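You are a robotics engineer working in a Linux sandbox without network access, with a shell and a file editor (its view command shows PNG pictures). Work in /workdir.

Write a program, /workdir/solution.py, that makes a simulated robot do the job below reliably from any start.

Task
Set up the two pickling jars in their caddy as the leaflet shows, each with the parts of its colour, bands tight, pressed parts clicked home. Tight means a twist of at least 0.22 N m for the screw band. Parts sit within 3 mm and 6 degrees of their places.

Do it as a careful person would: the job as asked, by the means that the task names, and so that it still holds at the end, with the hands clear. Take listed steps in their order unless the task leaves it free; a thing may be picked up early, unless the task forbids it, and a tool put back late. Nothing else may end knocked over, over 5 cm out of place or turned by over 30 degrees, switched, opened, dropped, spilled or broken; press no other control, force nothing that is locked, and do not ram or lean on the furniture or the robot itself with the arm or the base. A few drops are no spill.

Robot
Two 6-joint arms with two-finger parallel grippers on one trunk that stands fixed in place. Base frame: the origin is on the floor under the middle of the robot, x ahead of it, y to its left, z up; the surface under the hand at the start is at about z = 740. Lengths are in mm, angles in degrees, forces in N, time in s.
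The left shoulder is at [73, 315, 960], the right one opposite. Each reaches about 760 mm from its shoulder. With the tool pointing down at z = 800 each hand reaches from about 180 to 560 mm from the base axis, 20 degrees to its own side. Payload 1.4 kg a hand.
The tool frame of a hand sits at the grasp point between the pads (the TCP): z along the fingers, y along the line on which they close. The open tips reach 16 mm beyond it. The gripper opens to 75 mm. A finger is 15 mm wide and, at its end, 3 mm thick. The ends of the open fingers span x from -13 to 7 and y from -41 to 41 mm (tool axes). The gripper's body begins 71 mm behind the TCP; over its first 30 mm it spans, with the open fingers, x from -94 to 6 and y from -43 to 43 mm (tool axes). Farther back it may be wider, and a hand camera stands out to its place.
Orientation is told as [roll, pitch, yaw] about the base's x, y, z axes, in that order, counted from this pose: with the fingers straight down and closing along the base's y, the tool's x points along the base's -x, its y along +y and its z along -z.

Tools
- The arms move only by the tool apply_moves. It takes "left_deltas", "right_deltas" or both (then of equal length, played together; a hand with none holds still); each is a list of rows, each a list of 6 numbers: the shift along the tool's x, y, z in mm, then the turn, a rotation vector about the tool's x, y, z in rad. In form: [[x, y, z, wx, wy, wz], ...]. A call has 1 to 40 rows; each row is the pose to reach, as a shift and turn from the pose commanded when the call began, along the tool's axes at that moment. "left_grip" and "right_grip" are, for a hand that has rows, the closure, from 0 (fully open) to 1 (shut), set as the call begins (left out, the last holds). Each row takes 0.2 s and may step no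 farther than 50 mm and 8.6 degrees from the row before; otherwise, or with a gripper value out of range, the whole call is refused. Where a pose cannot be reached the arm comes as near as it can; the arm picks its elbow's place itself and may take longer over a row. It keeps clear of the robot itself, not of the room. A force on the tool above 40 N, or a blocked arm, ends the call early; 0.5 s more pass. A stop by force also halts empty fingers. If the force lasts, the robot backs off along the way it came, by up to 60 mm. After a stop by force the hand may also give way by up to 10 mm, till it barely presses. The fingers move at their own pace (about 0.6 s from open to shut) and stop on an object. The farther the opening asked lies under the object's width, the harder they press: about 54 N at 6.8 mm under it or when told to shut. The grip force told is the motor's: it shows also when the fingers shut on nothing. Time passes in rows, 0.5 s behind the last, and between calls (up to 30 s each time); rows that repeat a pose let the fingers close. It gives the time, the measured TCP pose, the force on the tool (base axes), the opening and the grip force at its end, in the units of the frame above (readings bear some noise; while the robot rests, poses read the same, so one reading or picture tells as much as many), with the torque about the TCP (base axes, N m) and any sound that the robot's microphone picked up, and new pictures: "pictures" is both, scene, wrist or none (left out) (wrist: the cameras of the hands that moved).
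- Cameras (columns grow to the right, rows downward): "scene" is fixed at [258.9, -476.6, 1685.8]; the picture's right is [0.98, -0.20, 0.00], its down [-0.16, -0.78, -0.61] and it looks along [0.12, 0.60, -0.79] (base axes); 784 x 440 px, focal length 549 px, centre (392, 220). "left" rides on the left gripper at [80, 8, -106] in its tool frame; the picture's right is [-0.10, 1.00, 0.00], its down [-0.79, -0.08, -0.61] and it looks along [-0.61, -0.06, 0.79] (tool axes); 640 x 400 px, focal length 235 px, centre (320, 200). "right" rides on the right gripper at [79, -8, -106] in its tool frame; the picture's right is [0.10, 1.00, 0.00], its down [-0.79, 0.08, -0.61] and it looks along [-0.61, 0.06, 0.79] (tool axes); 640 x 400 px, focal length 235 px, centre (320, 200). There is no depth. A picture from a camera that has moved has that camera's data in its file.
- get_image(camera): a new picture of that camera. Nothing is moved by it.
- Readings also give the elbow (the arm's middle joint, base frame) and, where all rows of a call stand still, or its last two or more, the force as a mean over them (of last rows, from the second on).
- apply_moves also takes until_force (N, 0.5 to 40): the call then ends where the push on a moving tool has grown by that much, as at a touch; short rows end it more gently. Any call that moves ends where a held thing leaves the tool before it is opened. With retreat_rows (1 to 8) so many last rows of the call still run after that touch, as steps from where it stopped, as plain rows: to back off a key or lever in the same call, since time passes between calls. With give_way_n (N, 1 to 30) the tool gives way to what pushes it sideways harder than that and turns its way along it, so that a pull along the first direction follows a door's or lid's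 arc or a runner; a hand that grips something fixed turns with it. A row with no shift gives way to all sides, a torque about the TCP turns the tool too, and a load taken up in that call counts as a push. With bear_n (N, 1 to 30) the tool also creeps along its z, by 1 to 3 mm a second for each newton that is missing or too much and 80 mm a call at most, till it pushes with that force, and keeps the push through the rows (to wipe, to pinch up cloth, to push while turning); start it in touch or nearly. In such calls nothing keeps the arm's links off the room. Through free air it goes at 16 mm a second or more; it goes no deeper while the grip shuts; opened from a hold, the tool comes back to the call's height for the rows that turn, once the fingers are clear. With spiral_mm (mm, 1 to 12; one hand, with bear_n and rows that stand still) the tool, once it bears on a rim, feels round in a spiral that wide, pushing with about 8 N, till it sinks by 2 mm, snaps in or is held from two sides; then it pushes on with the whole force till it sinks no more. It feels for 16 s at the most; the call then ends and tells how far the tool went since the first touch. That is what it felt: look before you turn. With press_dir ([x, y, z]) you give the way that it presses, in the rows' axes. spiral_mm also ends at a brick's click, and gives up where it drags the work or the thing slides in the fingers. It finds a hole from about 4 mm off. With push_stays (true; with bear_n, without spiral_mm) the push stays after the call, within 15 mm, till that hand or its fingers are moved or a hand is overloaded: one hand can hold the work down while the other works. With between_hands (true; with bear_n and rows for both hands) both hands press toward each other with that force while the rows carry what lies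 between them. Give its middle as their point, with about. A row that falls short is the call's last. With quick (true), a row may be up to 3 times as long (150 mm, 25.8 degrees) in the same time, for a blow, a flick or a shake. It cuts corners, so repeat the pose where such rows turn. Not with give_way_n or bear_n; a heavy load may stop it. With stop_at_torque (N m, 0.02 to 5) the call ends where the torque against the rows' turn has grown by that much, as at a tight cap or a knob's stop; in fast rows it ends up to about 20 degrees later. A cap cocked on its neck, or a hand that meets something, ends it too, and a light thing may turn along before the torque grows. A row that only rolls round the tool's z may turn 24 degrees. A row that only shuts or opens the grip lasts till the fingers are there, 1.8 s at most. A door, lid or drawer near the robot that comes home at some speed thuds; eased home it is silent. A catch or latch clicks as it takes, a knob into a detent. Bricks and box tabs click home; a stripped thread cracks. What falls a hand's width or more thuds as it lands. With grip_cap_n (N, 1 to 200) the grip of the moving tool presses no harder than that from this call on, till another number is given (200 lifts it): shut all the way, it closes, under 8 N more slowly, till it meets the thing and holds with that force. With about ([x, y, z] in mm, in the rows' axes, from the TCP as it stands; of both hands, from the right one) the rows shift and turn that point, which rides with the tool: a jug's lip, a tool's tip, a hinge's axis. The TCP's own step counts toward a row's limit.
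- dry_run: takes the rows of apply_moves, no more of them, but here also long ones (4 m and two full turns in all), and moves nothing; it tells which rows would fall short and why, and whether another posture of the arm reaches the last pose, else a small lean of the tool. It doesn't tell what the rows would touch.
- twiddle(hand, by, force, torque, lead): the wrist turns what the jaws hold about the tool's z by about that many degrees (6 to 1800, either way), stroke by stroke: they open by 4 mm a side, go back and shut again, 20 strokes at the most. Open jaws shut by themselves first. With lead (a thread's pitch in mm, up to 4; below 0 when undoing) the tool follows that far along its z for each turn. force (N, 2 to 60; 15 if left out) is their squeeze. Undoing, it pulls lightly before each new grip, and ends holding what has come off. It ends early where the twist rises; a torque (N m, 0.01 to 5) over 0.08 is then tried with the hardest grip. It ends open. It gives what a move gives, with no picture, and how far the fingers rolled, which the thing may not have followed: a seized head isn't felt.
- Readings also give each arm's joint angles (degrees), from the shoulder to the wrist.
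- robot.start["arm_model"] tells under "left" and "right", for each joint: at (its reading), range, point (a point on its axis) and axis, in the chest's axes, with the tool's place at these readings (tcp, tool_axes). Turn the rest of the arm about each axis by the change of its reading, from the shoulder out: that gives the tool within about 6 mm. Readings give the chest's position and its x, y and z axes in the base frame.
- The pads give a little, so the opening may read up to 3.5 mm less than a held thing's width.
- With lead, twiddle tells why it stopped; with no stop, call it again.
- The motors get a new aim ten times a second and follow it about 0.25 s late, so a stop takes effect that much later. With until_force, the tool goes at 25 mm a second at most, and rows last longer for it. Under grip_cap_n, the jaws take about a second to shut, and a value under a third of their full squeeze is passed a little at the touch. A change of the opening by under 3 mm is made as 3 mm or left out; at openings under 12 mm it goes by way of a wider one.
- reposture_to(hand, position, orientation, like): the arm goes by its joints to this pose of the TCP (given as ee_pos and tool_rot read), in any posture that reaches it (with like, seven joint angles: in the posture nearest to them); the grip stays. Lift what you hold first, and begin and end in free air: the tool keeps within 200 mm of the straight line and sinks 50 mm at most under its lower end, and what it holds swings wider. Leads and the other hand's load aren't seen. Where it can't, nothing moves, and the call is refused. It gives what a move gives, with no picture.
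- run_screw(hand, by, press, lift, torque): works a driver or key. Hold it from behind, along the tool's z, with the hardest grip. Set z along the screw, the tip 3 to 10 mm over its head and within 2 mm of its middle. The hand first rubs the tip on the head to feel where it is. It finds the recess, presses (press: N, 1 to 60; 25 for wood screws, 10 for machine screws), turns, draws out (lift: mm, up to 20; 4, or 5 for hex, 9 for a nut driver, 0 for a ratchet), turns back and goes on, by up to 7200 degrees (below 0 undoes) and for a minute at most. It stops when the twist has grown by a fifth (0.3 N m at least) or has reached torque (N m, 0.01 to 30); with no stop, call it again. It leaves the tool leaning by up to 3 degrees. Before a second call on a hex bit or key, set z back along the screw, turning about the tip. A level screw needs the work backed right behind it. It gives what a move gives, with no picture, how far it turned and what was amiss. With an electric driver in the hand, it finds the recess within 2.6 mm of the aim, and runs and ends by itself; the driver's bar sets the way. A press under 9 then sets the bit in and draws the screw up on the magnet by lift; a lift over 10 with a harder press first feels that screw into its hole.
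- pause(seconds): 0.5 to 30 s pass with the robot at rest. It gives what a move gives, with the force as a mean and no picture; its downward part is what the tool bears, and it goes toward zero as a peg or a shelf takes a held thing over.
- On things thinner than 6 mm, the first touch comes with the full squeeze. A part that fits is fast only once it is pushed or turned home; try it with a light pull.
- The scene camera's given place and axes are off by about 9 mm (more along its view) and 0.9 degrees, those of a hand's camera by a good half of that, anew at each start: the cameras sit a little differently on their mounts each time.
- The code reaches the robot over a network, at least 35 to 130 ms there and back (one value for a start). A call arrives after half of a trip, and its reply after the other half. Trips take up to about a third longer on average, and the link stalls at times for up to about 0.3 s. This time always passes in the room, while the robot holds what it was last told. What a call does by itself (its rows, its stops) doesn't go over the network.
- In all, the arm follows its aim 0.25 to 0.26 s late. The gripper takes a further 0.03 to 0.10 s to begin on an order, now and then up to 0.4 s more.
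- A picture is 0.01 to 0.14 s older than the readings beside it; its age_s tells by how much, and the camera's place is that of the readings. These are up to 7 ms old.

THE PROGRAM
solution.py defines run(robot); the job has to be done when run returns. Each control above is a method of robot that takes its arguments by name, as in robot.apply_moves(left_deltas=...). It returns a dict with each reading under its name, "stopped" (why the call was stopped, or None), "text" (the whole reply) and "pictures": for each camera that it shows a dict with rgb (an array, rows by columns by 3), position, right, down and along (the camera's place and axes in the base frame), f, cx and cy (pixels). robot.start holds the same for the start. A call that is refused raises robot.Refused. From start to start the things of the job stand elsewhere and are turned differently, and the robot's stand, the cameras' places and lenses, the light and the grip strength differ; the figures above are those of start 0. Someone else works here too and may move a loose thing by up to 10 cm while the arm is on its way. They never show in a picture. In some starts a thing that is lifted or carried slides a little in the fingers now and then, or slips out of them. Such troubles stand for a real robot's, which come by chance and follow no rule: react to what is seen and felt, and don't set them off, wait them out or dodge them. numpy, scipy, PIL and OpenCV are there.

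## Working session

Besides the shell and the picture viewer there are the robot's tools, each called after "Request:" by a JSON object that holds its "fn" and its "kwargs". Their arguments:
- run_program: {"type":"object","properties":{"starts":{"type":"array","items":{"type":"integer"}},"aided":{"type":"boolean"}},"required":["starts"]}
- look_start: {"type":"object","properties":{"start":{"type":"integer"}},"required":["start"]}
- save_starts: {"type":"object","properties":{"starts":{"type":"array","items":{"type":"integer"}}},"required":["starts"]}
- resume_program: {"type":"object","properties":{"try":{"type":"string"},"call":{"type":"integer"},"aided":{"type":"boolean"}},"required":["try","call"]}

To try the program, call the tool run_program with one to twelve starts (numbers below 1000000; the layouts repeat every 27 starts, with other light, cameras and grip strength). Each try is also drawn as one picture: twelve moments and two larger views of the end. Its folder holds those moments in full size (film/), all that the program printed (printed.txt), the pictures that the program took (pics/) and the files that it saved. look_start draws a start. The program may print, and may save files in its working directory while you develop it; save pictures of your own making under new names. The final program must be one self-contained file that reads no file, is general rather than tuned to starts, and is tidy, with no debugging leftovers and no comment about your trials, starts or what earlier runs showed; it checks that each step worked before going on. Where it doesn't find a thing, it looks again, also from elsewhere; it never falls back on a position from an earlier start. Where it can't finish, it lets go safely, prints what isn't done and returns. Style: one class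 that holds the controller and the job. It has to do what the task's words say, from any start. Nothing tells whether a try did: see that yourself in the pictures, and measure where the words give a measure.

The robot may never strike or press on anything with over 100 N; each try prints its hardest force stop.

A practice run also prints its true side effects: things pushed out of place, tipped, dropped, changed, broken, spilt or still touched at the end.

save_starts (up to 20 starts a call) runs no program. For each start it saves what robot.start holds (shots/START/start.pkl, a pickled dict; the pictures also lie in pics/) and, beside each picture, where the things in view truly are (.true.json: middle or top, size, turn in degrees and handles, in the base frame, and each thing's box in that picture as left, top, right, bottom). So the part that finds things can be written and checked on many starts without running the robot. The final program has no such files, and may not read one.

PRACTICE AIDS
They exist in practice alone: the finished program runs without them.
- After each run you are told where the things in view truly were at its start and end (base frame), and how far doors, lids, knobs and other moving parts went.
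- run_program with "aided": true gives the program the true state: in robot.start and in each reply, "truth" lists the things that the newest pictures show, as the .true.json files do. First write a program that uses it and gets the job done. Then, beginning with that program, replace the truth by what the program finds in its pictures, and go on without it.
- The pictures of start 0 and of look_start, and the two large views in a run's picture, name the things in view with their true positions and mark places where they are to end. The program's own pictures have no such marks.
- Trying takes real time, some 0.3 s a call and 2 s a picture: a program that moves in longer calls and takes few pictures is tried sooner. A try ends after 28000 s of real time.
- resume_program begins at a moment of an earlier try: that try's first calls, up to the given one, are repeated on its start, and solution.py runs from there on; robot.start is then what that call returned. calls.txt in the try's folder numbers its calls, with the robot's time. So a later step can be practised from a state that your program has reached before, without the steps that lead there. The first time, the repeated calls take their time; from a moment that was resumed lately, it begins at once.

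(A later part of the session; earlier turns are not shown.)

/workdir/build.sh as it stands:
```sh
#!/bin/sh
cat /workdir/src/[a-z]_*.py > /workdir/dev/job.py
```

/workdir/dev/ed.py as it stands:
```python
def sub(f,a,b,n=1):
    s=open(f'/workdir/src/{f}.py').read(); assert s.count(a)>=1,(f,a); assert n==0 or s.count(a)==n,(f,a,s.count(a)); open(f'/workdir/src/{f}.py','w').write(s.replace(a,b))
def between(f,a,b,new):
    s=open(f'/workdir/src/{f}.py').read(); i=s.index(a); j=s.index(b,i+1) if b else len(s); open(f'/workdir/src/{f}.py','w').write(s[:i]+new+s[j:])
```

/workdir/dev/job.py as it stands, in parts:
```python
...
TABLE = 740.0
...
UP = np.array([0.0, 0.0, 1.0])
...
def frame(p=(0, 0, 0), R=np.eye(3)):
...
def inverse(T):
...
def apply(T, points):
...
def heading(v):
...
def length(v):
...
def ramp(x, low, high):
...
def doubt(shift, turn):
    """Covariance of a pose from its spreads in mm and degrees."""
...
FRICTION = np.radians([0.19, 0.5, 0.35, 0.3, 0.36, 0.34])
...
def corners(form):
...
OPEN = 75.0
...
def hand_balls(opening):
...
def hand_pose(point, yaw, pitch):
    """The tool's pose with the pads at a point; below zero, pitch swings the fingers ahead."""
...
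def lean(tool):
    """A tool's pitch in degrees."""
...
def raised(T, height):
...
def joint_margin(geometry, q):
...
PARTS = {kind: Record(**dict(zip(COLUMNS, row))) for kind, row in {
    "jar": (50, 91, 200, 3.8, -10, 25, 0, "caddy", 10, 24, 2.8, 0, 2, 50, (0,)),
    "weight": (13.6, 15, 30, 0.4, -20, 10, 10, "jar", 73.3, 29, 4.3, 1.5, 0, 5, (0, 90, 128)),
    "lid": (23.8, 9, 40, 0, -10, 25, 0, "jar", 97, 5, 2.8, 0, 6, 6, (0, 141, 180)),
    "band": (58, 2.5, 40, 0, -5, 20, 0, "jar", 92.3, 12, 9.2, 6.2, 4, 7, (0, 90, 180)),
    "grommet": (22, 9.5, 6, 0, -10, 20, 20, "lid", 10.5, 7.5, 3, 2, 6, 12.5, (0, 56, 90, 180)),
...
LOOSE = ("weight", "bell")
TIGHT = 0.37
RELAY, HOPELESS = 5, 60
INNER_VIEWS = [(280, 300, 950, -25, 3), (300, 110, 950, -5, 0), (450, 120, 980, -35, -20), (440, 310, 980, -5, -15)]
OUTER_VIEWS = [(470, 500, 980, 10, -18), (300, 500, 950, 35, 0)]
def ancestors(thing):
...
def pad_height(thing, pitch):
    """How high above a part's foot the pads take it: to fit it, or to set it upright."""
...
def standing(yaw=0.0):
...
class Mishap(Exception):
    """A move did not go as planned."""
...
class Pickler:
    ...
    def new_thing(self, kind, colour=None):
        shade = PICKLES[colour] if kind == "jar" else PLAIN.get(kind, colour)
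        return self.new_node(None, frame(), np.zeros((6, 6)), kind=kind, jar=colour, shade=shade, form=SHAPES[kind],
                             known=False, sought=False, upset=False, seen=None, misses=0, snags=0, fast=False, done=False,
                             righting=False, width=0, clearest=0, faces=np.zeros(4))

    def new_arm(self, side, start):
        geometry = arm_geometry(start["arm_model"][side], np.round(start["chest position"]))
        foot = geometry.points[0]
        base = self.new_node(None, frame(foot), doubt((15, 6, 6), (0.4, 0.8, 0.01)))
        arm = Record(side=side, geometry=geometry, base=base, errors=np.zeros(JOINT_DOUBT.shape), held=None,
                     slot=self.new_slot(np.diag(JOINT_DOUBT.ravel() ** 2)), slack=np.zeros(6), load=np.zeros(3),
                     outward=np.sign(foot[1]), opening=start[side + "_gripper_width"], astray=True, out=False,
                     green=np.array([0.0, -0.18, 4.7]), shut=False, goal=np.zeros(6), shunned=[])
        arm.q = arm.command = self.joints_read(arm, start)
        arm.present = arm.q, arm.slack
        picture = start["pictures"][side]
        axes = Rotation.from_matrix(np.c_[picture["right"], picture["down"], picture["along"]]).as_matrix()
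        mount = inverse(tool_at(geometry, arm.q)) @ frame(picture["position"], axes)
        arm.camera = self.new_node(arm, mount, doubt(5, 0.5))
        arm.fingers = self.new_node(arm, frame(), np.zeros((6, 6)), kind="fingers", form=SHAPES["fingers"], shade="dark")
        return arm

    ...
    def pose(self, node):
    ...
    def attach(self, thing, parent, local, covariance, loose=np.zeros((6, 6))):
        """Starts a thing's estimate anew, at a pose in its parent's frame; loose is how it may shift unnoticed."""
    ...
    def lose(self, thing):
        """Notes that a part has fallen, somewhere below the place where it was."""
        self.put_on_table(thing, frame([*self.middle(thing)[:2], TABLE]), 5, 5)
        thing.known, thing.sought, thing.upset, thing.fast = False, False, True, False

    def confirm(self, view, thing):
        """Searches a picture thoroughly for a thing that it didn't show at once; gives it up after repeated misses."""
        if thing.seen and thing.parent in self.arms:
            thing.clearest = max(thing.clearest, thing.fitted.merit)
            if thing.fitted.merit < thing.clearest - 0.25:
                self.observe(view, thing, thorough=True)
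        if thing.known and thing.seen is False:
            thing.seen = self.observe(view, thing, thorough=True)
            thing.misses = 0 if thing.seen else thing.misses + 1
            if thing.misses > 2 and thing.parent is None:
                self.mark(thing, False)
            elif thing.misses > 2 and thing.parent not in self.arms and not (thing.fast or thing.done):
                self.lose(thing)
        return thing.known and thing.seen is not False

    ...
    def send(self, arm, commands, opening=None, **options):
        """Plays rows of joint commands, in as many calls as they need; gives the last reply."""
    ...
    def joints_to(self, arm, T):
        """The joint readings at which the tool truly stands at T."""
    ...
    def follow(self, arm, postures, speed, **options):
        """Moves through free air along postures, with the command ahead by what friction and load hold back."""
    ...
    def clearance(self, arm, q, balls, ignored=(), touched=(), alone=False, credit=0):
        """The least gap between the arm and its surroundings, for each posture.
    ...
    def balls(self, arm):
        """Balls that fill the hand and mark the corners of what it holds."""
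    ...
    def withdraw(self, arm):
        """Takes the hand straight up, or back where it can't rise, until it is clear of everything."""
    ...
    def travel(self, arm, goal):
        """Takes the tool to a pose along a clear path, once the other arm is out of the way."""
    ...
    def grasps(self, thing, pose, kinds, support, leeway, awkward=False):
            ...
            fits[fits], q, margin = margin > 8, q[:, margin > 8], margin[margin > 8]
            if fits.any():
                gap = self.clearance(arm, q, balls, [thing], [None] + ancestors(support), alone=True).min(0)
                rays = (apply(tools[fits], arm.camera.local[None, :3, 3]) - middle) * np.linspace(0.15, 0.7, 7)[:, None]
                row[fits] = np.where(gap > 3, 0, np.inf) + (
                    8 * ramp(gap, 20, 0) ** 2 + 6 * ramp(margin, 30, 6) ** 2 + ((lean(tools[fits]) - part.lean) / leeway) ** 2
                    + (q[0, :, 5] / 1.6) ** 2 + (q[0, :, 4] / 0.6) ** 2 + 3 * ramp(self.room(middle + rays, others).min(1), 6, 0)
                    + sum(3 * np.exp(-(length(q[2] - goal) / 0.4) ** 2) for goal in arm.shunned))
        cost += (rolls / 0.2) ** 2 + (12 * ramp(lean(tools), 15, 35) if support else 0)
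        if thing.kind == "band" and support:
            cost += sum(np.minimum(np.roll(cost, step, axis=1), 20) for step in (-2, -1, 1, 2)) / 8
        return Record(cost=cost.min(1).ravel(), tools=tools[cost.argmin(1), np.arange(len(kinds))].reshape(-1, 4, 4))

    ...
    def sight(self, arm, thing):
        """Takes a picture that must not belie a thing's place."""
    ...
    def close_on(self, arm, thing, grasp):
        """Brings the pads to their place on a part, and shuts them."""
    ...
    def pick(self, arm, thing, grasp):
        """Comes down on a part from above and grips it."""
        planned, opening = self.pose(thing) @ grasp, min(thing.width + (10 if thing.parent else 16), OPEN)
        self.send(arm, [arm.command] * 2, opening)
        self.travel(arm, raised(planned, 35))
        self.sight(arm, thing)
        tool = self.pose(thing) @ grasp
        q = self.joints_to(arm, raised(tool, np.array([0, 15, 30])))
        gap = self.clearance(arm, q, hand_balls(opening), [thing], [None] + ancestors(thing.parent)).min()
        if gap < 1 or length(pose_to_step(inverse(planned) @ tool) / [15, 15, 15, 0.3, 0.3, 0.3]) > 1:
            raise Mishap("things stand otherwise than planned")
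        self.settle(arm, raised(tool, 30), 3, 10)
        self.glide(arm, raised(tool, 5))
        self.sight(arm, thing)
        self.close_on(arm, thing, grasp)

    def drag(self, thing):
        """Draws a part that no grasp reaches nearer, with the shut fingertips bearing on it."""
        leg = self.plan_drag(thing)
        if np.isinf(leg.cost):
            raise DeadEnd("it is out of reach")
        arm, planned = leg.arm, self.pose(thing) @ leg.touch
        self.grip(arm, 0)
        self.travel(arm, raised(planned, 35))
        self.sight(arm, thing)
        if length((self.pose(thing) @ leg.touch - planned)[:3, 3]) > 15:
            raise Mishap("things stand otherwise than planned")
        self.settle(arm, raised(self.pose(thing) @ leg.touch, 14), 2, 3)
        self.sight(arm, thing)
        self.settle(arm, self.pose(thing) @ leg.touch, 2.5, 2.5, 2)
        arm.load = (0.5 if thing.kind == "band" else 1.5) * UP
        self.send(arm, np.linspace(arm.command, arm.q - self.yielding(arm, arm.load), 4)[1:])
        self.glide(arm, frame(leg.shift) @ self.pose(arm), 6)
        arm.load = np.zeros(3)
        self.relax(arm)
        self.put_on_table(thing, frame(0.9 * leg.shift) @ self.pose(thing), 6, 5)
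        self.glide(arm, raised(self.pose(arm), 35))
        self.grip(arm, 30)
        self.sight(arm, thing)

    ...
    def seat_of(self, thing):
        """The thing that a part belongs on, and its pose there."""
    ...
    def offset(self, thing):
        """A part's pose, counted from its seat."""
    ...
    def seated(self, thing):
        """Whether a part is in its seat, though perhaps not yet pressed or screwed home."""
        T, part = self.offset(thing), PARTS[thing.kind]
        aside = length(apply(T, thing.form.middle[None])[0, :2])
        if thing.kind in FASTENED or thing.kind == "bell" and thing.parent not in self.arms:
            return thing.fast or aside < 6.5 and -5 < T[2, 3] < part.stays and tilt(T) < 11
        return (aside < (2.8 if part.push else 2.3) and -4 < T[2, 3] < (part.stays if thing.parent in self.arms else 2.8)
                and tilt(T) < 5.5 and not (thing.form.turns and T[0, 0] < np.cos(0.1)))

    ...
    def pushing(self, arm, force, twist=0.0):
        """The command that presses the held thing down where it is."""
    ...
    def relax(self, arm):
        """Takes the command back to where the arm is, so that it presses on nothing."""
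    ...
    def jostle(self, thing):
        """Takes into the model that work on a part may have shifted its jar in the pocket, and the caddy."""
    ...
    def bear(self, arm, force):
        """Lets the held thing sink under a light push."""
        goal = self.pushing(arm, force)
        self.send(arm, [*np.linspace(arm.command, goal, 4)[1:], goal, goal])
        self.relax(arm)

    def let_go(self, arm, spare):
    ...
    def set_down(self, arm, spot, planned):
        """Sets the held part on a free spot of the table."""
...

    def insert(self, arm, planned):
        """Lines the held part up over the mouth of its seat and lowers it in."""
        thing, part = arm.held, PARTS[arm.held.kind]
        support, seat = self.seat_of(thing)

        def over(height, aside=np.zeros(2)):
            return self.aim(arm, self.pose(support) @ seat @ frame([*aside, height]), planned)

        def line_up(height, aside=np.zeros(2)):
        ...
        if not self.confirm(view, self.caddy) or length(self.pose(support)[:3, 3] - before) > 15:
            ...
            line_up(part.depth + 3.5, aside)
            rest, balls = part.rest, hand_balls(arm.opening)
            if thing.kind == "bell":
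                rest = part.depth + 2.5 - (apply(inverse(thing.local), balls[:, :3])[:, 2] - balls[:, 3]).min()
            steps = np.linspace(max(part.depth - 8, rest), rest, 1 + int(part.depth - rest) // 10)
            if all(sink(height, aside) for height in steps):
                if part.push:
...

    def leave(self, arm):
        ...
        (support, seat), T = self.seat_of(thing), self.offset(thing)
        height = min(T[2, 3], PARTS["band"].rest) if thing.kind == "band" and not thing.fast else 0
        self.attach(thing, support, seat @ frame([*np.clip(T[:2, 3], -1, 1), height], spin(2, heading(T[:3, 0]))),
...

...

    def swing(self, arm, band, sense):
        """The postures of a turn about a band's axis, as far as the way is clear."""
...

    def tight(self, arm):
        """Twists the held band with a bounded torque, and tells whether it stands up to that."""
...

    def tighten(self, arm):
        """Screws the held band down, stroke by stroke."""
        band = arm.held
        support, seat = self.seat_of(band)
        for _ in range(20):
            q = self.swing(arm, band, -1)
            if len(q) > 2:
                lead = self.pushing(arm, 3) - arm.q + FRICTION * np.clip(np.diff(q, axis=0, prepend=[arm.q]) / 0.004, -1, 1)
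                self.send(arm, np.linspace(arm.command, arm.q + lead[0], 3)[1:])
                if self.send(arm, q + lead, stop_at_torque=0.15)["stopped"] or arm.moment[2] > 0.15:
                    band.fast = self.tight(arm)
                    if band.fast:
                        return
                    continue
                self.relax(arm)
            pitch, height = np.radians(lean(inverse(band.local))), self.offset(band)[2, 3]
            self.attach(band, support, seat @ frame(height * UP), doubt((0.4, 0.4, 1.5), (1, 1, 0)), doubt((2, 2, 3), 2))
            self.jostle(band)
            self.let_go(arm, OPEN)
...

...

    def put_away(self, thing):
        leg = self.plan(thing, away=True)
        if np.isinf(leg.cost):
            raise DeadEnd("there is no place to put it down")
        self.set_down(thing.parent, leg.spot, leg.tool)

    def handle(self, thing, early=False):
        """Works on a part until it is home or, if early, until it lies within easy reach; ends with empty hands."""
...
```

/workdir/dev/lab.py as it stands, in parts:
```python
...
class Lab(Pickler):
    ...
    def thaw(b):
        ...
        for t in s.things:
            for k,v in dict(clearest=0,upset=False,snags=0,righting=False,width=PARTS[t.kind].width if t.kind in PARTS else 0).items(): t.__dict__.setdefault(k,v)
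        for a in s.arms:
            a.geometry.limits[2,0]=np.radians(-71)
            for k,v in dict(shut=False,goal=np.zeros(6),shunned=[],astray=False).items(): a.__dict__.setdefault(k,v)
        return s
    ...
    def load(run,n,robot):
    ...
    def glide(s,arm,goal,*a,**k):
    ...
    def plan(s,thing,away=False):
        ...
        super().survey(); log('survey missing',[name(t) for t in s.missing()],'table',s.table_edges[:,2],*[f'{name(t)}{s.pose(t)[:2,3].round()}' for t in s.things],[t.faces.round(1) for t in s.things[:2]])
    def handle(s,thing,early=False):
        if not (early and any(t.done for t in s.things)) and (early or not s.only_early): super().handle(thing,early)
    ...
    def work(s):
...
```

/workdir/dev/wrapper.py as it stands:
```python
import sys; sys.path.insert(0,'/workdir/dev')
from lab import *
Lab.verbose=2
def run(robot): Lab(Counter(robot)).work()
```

```bash
cd /workdir; grep -B4 -A6 'stand otherwise' runs/039_start83/log.txt | grep -v '^    glide' | cut -c1-200 | head -40; echo; grep -B7 -A8 'no clear path' runs/039_start89/log.txt | grep -v '^    glide' | cut -c1-200; echo;  grep -B14 -A8 'no room' runs/039_start89/log.txt | grep -v '^    glide' | cut -c1-200
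```

```text
 DONE o.airlock [-0.7  0.7  0.8] tilt 0.8 
== p.bell at call 753 t 1210.5 real 38513
 plan p.bell left cost 0.2 [348. 300. 781.] yaw 0 lean -15 -> seat [469. 274. 928.] yaw -10 lean -15 (0.1s)
   look 756: p.bell!(58,0.97,0.64)
MISHAP [756] p.bell: things stand otherwise than planned ['pick']
  recover [756-757]  F [ 0.1  1.1 -0.3] Mz 0.02 w 37.8
== p.bell at call 757 t 1220.3 real 38520
 plan p.bell left cost 0.7 [387. 350. 781.] yaw -30 lean -20 -> seat [469. 274. 928.] yaw -10 lean -20 (0.1s)
   look 760: p.bell!(69,1.00,0.75)
MISHAP [760] p.bell: things stand otherwise than planned ['pick']
  recover [760-761]  F [ 1.5  0.9 -0.5] Mz -0.02 w 37.8
== p.bell at call 761 t 1227.1 real 38525
 plan p.bell left cost 1.3 [398. 359. 781.] yaw 45 lean -15 -> seat [470. 274. 928.] yaw -10 lean -15 (0.1s)
   look 764: p.bell(69,1.00,0.74)
  settle [764-764] 3 10  F [0.7 0.8 0.4] Mz -0.02 w 37.8

  settle [527-530] 1.0 0.9 6  F [-2.1 -0.5 -0.1] Mz 0.01 w 49.0
  close_on [527-532]  F [-0.6 -0.6  0.3] Mz -0.01 w 30.9
   look 534: p.airlock(230,0.68,0.73)
 plan p.airlock left cost 8.9 held -> RELAY [320.   8. 766.] yaw -89 lean 9 (4.3s)
MISHAP [534] p.airlock: no clear path ['g', 'set_down', 'travel', 'route']
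  recover [534-537]  F [1.1 0.6 0.1] Mz -0.01 w 30.9
== p.airlock at call 537 t 967.8 real 37914
 plan p.airlock left cost 9.0 held -> RELAY [324. 394. 766.] yaw -239 lean 9 (4.1s)
   look 539: p.airlock(246,0.34,0.79)
  settle [539-540] 3 3  F [-0.1  0.3  0.8] Mz -0.01 w 30.9
  settle [540-541] 3 1.5 2  F [-0.8  0.3  2.9] Mz 0.03 w 30.9

  settle [298-299] 1.0 0.9 6  F [-1.4 -0.8  0.6] Mz 0.01 w 73.8
  close_on [298-301]  F [-1.4 -1.   0.2] Mz 0.04 w 55.8
   look 303: p.band(244,0.75,0.79)
 plan p.band left cost 15.2 held -> seat [487. 323. 859.] yaw 0 lean -46 (1.3s)
   look 305: p.jar(190,0.74,0.82) p.lid(150,0.82,0.74) p.band(244,0.82,0.80) off [-2.3 -1.1 28.6] tilt 0.2
  settle [305-306] 2 4 off [-0.1 -1.8 20.5] tilt 0.1 F [0.3 0.3 0.7] Mz -0.01 w 55.8
  settle [306-307] 0.7 1.5 off [ 0.  -0.2 15.8] tilt 0.2 F [-0.6  0.2  1.3] Mz -0.02 w 55.8
   look 308: p.jar(238,0.75,0.81) p.lid(90,0.67,0.79) p.band(244,0.81,0.86) off [ 0.1 -0.8 15.1] tilt 0.3
  bear [309-311] 4 off [ 0.2 -1.9  6.5] tilt 0.2 F [-0.4  0.1  1.3] Mz -0.03 w 55.8
  insert [303-311] off [ 0.2 -1.9  6.5] tilt 0.2 F [-0.4  0.1  1.3] Mz -0.03 w 55.8
MISHAP [316] p.band: there is no room to turn it ['g', 'tighten']
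  recover [316-318]  F [ 0.1  0.2 -1.3] Mz 0.02 w 74.8
== p.band at call 318 t 551.4 real 36955
 plan p.band left cost 11.9 [489. 322. 867.] yaw 15 lean -10 -> seat [489. 322. 861.] yaw 15 lean -10 (0.1s)
   look 322: p.lid(109,0.86,0.65) p.band(242,0.93,0.84)
  settle [322-322] 3 10  F [ 1.8  0.1 -0.5] Mz 0.0 w 67.7
   look 324: p.jar(207,0.84,0.82) p.lid(127,0.83,0.61) p.band(254,0.95,0.81)
```

```bash
cd /workdir; cp -r src src_v4; cat > dev/e40.py <<'E'
from ed import *
sub('e_model','righting=False, width=0,','righting=False, threaded=False, width=0,')
sub('e_model','thing.known, thing.sought, thing.upset, thing.fast = False, False, True, False','thing.known, thing.sought, thing.upset, thing.fast, thing.threaded = False, False, True, False, False')
sub('e_model','not (thing.fast or thing.done):\n                self.lose','not (thing.fast or thing.done or thing.threaded):\n                self.lose')
sub('e_model','shut=False, goal=np.zeros(6), shunned=[])','shut=False, goal=np.zeros(6), shunned=[], taken_at=None)')
sub('h_work','return thing.fast or aside < 6.5','return thing.fast or thing.threaded or aside < 6.5')
sub('h_work','''        self.sight(arm, thing)
        self.close_on(arm, thing, grasp)

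    def drag''','''        self.sight(arm, thing)
        self.close_on(arm, thing, grasp)
        arm.taken_at = self.pose(arm)

    def drag''')
sub('h_work','''        goal = self.pushing(arm, force)
        self.send(arm, [*np''','''        lead = self.pushing(arm, force) - arm.q
        goal = arm.q + lead * min(MOST_LEAD / length(lead), 1)
        self.send(arm, [*np''')
sub('e_model','TIGHT = 0.37\n','TIGHT = 0.37\nMOST_LEAD = np.radians(10)\n')
sub('h_work','''    def insert(self, arm, planned):''','''    def put_back(self, arm):
        """Lets go of a part that can be taken nowhere else, at the place where it was gripped."""
        thing = arm.held
        lowest = apply(arm.taken_at @ thing.local, corners(thing.form))[:, 2].min()
        tool = raised(arm.taken_at, max(TABLE - lowest, 0) + 2)
        self.travel(arm, raised(tool, 35))
        self.glide(arm, tool)
        self.lose(thing)
        self.let_go(arm, 16)
        self.withdraw(arm)

    def insert(self, arm, planned):''')
sub('h_work','''            rest, balls = part.rest, hand_balls(arm.opening)
            if thing.kind == "bell":
                rest = part.depth + 2.5 - (apply(inverse(thing.local), balls[:, :3])[:, 2] - balls[:, 3]).min()
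''','''            rest, balls = part.rest, hand_balls(arm.opening)
            if thing.kind == "bell":
                P = apply(inverse(thing.local), balls[:, :3])
                rest = part.depth + 4.5 - (P[:, 2] - balls[:, 3])[length(P[:, :2]) - balls[:, 3] < 25].min(initial=30)
''')
sub('h_work','''height = min(T[2, 3], PARTS["band"].rest) if thing.kind''','''height = np.clip(T[2, 3], 0, PARTS["band"].rest) if thing.kind''')
between('h_work','    def swing(','    def tight(','''    def swing(self, arm, band, tool, sense):
        """The postures of a tool's turn about a band's axis, as far as the way is clear and the elbow stays bent."""
        support, seat = self.seat_of(band)
        axis = self.pose(support) @ seat
        q = self.joints_to(arm, axis @ standing(sense * np.radians(np.arange(2.5, 101, 2.5))) @ inverse(axis) @ tool)
        gap = self.clearance(arm, q, hand_balls(OPEN), [band], ancestors(support))
        spare = np.min([joint_margin(arm.geometry, q) - 0.08, q[:, 2] - arm.geometry.limits[2, 0] - 0.35,
                        (gap - 6) / 200, 0.8 - abs(q[:, 4]), 1.8 - abs(q[:, 5])], axis=0)
        return q[np.logical_and.accumulate((spare > 0) | (np.diff(spare, append=-9) > 0.001) & (gap > 2))]

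    def grip_anew(self, arm, band):
        """Lets go of the band and takes it farther back, leaning the fingers so that the next stroke is long."""
        def grasp(pitch):
            tool = inverse(self.pose(band)) @ self.pose(arm)
            return hand_pose(pad_height(band, pitch) * UP, heading(tool[:3, 1]) - np.pi / 2, pitch)

        support, seat = self.seat_of(band)
        pitches = np.radians(np.clip(lean(inverse(band.local)) + np.array([0, -6, 6, -12]), -56, 20))
        height = np.clip(self.offset(band)[2, 3], 0, PARTS["band"].rest)
        self.attach(band, support, seat @ frame(height * UP), doubt((0.4, 0.4, 1.5), (1, 1, 0)), doubt((2, 2, 3), 2))
        self.jostle(band)
        self.let_go(arm, OPEN)
        backs, onwards = ([self.swing(arm, band, self.pose(band) @ grasp(pitch), sense) for pitch in pitches] for sense in (1, -1))
        strokes = np.array([min(len(back) + len(onward), 32) for back, onward in zip(backs, onwards)])
        best = (strokes - 1.5 * np.arange(len(pitches))).argmax()
        if strokes[best] < 8:
            raise Mishap("there is no room to turn it")
        self.follow(arm, [arm.q, *backs[best][::-4][::-1]], 20)
        self.sight(arm, band)
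        self.close_on(arm, band, grasp(pitches[best]))

''')
between('h_work','    def tighten(',None,'''    def tighten(self, arm):
        """Screws the held band down, stroke by stroke."""
        band = arm.held
        band.threaded = True
        for _ in range(20):
            q = self.swing(arm, band, self.pose(arm), -1)
            if len(q) > 2:
                lead = self.pushing(arm, 3) - arm.q + FRICTION * np.clip(np.diff(q, axis=0, prepend=[arm.q]) / 0.004, -1, 1)
                self.send(arm, np.linspace(arm.command, arm.q + lead[0], 3)[1:])
                if self.send(arm, q + lead, stop_at_torque=0.15)["stopped"] or arm.moment[2] > 0.15:
                    band.fast = self.tight(arm)
                    if band.fast:
                        return
                    continue
                self.relax(arm)
            self.grip_anew(arm, band)
        raise Mishap("it doesn't get tight")
''')
sub('g_plan','''        cost += (rolls / 0.2) ** 2 + (12 * ramp(lean(tools), 15, 35) if support else 0)
''','''        cost += (rolls / 0.2) ** 2
        if support:
            cost += 12 * ramp(lean(tools), 15, 35) + 12 * (thing.kind == "bell") * ramp(lean(tools), -25, -55)
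''')
sub('i_job','''            if np.isinf(leg.cost):
                raise Mishap("it can't be taken on with this grasp")
''','''            if np.isinf(leg.cost):
                return self.put_back(arm)
''')
between('i_job','    def put_away(','    def handle(','''    def put_away(self, thing):
        leg = self.plan(thing, away=True)
        if np.isinf(leg.cost) or thing.snags > 3:
            return self.put_back(thing.parent)
        self.set_down(thing.parent, leg.spot, leg.tool)

''')
E
cd dev; python e40.py; cd ..; ./build.sh; sed -i 's/dict(clearest=0,/dict(threaded=False,clearest=0,/; s/dict(shut=False,goal/dict(taken_at=None,shut=False,goal/; s/.settle.,.drag.): locals/"settle","drag","grip_anew","put_back"): locals/' dev/lab.py; tail -4 dev/lab.py | cut -c1-200
cat > solution.py <<'E'
import sys; sys.path.insert(0,'/workdir/dev')
from lab import *
Lab.verbose=2
def run(robot):
    s=Lab.load('039_start79',301,robot); s.work()
E
cat runs/039_start79/calls.txt | sed -n '299,303p'
```

```text
    for fn in ('bear','press','tight','tighten','leave','close_on','insert','set_down','recover',"settle","drag","grip_anew","put_back"): locals()[fn]=traced(fn)
def replay(run,n):
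    b,side,pic=pickle.load(open(glob.glob(f'/workdir/runs/{run}/look_{n}.pkl')[0],'rb')); c=Lab.thaw(zlib.decompress(b)); pic['rgb']=cv2.imdecode(pic['rgb'],1)
    arm=c.arms[SIDES.index(side)]; v=c.new_view(arm,pic); return c,arm,v
299 500.4 s apply_moves
300 501.2 s apply_moves
301 501.3 s get_image
302 505.2 s apply_moves
303 512.0 s apply_moves
```

Request:
{"fn": "resume_program", "kwargs": {"try": "039_start79", "call": 301}}

```text
start 79: the program ran to its end; ended at 1578 s after 673 calls; force stops 0; side effects: none; picture: runs/040_start79/film.png
truly, at the start (base frame, mm): jar caddy middle [588.0, -54.0, 757.0], turned -95.0 degrees; cabbage jar middle [645.0, 143.0, 791.0], turned -94.0 degrees; pickle weight middle [540.0, 166.0, 754.0], turned 122.0 degrees; purple jar lid middle [429.0, -23.0, 749.0], turned -179.0 degrees; float bell middle [470.0, 117.0, 755.0], turned 136.0 degrees; carrot jar middle [660.0, -254.0, 791.0], turned -175.0 degrees; pickle weight middle [388.0, -412.0, 754.0], turned -150.0 degrees; orange jar lid middle [414.0, -253.0, 749.0], turned -170.0 degrees; float bell middle [548.0, -269.0, 755.0], turned 89.0 degrees; wooden tamper middle [414.0, -109.0, 803.0], turned -122.0 degrees; screw band middle [472.0, 346.0, 747.0], turned 150.0 degrees; purple grommet middle [412.0, 49.0, 748.0], turned 30.0 degrees; purple airlock middle [425.0, 215.0, 756.0], turned -82.0 degrees; purple dust cap middle [727.0, 236.0, 747.0], turned -126.0 degrees; screw band middle [762.0, -394.0, 747.0], turned -127.0 degrees; orange grommet middle [543.0, -399.0, 748.0], turned 10.0 degrees
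truly, at the end (base frame, mm): jar caddy middle [588.0, -54.0, 757.0], turned -95.0 degrees; cabbage jar middle [594.0, 15.0, 801.0], turned -95.0 degrees; pickle weight middle [593.0, 15.0, 837.0], turned 91.0 degrees; purple jar lid middle [594.0, 15.0, 856.0], turned -170.0 degrees; float bell middle [596.0, 14.0, 901.0], turned 130.0 degrees; carrot jar middle [583.0, -121.0, 801.0], turned -96.0 degrees; pickle weight middle [581.0, -121.0, 837.0], turned -111.0 degrees; orange jar lid middle [583.0, -122.0, 856.0], turned -159.0 degrees; float bell middle [583.0, -121.0, 901.0], turned 114.0 degrees; wooden tamper middle [588.0, -53.0, 802.0], turned -156.0 degrees; screw band middle [594.0, 15.0, 849.0], turned 21.0 degrees; purple grommet middle [594.0, 15.0, 866.0], turned 53.0 degrees; purple airlock middle [594.0, 15.0, 890.0], turned 160.0 degrees; purple dust cap middle [594.0, 15.0, 916.0], turned -118.0 degrees; screw band middle [583.0, -121.0, 849.0], turned 177.0 degrees; orange grommet middle [583.0, -122.0, 866.0], turned 47.0 degrees
purple grommet: stopped in row 11 (left hand): the arm was blocked; the commanded pose is now the measured one
purple airlock: stopped in row 9 (left hand): the arm was blocked; the commanded pose is now the measured one
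orange airlock: stopped in row 5 (left hand): the arm was blocked; the commanded pose is now the measured one
orange airlock: the arm can't get there
Both jars are set up.
```

```bash
cd /workdir; grep -E 'MISHAP|grip_anew|tight |tighten|plan ..band|plan ..bell|DONE' runs/040_start79/log.txt | cut -c1-210; grep -B12 'MISHAP' runs/040_start79/log.txt | grep -v '^    glide' | cut -c1-190
```

```text
 plan p.band left cost 17.1 [488. 347. 759.] yaw 15 lean -40 -> seat [609.  17. 861.] yaw -19 lean -40 (1.8s)
 plan p.band left cost 14.3 held -> seat [610.  17. 860.] yaw -19 lean -40 (1.1s)
  grip_anew [346-357] off [-0.1 -0.6  5.5] tilt 0.4 F [ 1.3 -0.3  0.1] Mz 0.01 w 56.1
  grip_anew [360-373] off [-0.3 -0.7  4.3] tilt 0.4 F [ 0.9 -1.1  0.5] Mz 0.01 w 56.4
  grip_anew [376-385] off [ 0.4 -0.3  3. ] tilt 0.3 F [-1.4  0.9  1.1] Mz -0.03 w 56.8
  grip_anew [388-397] off [-0.3 -0.8  1.9] tilt 0.4 F [-1.   0.6  0.2] Mz 0.02 w 57.1
  grip_anew [400-411] off [ 0.  -0.6  0.7] tilt 0.5 F [-1.5  1.4 -0.1] Mz -0.02 w 57.1
  tight [413-423] off [ 1.9 -3.1 -0.7] tilt 2.0 F [ 1.6  0.1 -0.2] Mz 0.03 w 55.8 True
  tighten [343-423] off [ 1.9 -3.1 -0.7] tilt 2.0 F [ 1.6  0.1 -0.2] Mz 0.03 w 55.8
 DONE p.band [-1.3 -1.3  0.3] tilt 0.6 
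 plan o.band right cost 18.7 [ 709. -400.  759.] yaw -15 lean -40 -> seat [ 598. -124.  861.] yaw 25 lean -40 (1.9s)
 plan o.band right cost 12.4 held -> seat [ 599. -124.  860.] yaw 25 lean -41 (1.1s)
  grip_anew [458-471] off [ 0.2 -1.2  5.4] tilt 0.7 F [-0.8 -0.3  1.3] Mz -0.01 w 57.5
  grip_anew [474-486] off [ 0.3 -0.4  3.9] tilt 0.4 F [-2.  -0.2  0.2] Mz 0.0 w 56.1
  grip_anew [489-501] off [ 0.4 -0.2  2.5] tilt 0.5 F [-1.5 -0.2  0.2] Mz -0.01 w 56.4
  grip_anew [504-515] off [0.5 0.1 1.3] tilt 0.4 F [-1.6 -0.1  0.7] Mz 0.02 w 57.1
  tight [517-523] off [ 2.6 -0.7 -0.1] tilt 0.5 F [ 1.5  0.2 -0.5] Mz 0.0 w 56.8 True
  tighten [455-523] off [ 2.6 -0.7 -0.1] tilt 0.5 F [ 1.5  0.2 -0.5] Mz 0.0 w 56.8
 DONE o.band [-0.3 -0.9 -0.1] tilt 0.2 
MISHAP [568] p.grommet: stopped in row 11 (left hand): the arm was blocked; the commanded pose is now the measured one ['g', 'press', 'send']
 DONE p.grommet [ 0.3 -0.1 -0.8] tilt 0.6 
 DONE o.grommet [ 0.4 -0.2 -0.9] tilt 0.3 
MISHAP [668] p.airlock: stopped in row 9 (left hand): the arm was blocked; the commanded pose is now the measured one ['g', 'press', 'send']
 DONE p.airlock [ 0.1 -0.   0.7] tilt 0.5 
MISHAP [745] o.airlock: stopped in row 5 (left hand): the arm was blocked; the commanded pose is now the measured one ['g', 'insert', '<genexpr>', 'sink', 'g', 'bear', 'send']
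MISHAP [784] o.airlock: the arm can't get there ['g', 'leave', 'withdraw', 'glide', 'glide', 'follow', 'send']
 DONE o.airlock [ 1. -1. -0.] tilt 0.0 
 plan p.bell left cost 12.1 [486. 120. 780.] yaw -15 lean -45 -> seat [610.  17. 926.] yaw -21 lean -45 (3.0s)
 plan p.bell left cost 10.6 held -> seat [616.  14. 926.] yaw -23 lean -46 (1.6s)
 DONE p.bell [1.3 0.1 0.8] tilt 0.5 
 plan o.bell right cost 6.1 [ 564. -271.  781.] yaw -0 lean -35 -> seat [ 600. -126.  927.] yaw 25 lean -35 (0.0s)
 plan o.bell right cost 5.6 held -> seat [ 601. -125.  927.] yaw 25 lean -36 (0.0s)
 DONE o.bell [-0.4 -0.1  1.2] tilt 0.5 
 DONE p.cap [ 0.6 -0.   0.4] tilt 0.6 
 DONE o.cap [0.2 1.  0.2] tilt 0.7 
 DONE .tamper [ 0.  -0.9  1.9] tilt 1.1 
   look 546: p.lid(65,0.95,0.78) p.band(207,0.91,0.83) p.grommet(92,0.99,0.82) off [-8.6  4.7 13.4] tilt 2.3
  settle [546-550] 0.7 1.5 off [ 0.1  0.  11. ] tilt 0.1 F [-1.7  1.   0.4] Mz 0.01 w 19.7
   look 551: p.lid(75,0.78,0.80) p.band(211,0.89,0.86) p.grommet(91,0.96,0.84) off [-0.  -0.5 11.4] tilt 0.4
  bear [552-554] 3 off [-1.7 -0.   4.2] tilt 0.1 F [-3.3  1.7 -0.9] Mz -0.03 w 19.7
  bear [554-556] 6 off [-6.1  3.8 -4.5] tilt 1.5 F [ 1.2 -0.1  1.1] Mz 0.03 w 20.1
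  insert [540-556] off [-6.1  3.8 -4.5] tilt 1.5 F [ 1.2 -0.1  1.1] Mz 0.03 w 20.1
   [568] stopped in row 11 (left hand): the arm was blocked; the commanded pose is now the measured one
MISHAP [568] p.grommet: stopped in row 11 (left hand): the arm was blocked; the commanded pose is now the measured one ['g', 'press', 'send']
--
  settle [653-654] 2 4 off [-1.2 -0.4 24.3] tilt 0.1 F [ 1.2 -0.5  0.9] Mz 0.04 w 30.9
  settle [654-658] 0.7 1.5 off [ 0.6  0.2 17. ] tilt 0.1 F [-0.3  0.5 -0.3] Mz 0.02 w 30.9
   look 659: p.lid(45,0.99,0.53) p.band(201,0.79,0.91) p.grommet(72,0.93,0.81) p.airlock(255,0.52,0.71) off [ 0.1  0.1 16.1] tilt 0.2
  bear [660-662] 3 off [-2.5  1.2  7.1] tilt 0.6 F [1.8 0.  0. ] Mz 0.0 w 30.9
  insert [651-662] off [-2.5  1.2  7.1] tilt 0.6 F [1.8 0.  0. ] Mz 0.0 w 30.9
   [668] heard: snap | stopped in row 9 (left hand): the arm was blocked; the commanded pose is now the measured one
MISHAP [668] p.airlock: stopped in row 9 (left hand): the arm was blocked; the commanded pose is now the measured one ['g', 'press', 'send']
--
  settle [733-737] 0.7 1.5 off [ 0.6 -0.4 18.6] tilt 0.0 F [-2.5  2.1  0.1] Mz 0.01 w 32.3
   look 738: o.lid(50,0.91,0.76) o.band(206,0.85,0.89) o.grommet(72,0.97,0.77) o.airlock(249,0.71,0.66) off [ 0.6 -0.7 19.1] tilt 0.1
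  settle [738-740] 0.7 1.5 off [ 0.2 -0.5 18.8] tilt 0.1 F [ 1.8 -0.8 -0.2] Mz 0.02 w 32.3
   look 741: o.lid(50,0.95,0.69) o.band(206,0.84,0.89) o.grommet(72,0.96,0.74) o.airlock(249,0.70,0.68) off [ 0.2 -0.3 18.4] tilt 0.1
  bear [742-744] 3 off [-0.6  0.8 10.2] tilt 0.2 F [-0.6  0.9  0.1] Mz 0.05 w 32.3
   [745] stopped in row 5 (left hand): the arm was blocked; the commanded pose is now the measured one
MISHAP [745] o.airlock: stopped in row 5 (left hand): the arm was blocked; the commanded pose is now the measured one ['g', 'insert', '<genexpr>', 'sink', 'g', 'bear', 'send']
--
   look 765: o.lid(40,1.00,0.41) o.band(192,0.83,0.70) o.grommet(25,1.00,0.56) o.airlock(212,0.80,0.71)
  settle [765-771] 1.0 0.9 6  F [-3.6 -0.8 -1.4] Mz 0.01 w 42.5
  close_on [765-773] off [-0.7 -0.5  1.7] tilt 0.6 F [0.3 0.1 0.2] Mz -0.05 w 30.9
   [779] heard: snap
  press [773-781] off [ 1.4 -3.4  0.8] tilt 3.7 F [-1.4  0.6  0.6] Mz 0.02 w 30.9
   [784] right hand out of reach, approached as far as the arm can: row 7 (row 7: the arm can't take that pose from this posture; short by 9.0 mm and 0.0 degrees)
MISHAP [784] o.airlock: the arm can't get there ['g', 'leave', 'withdraw', 'glide', 'glide', 'follow', 'send']
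```

```bash
cd /workdir; cp dev/wrapper.py solution.py
```

```text
(no output)
```

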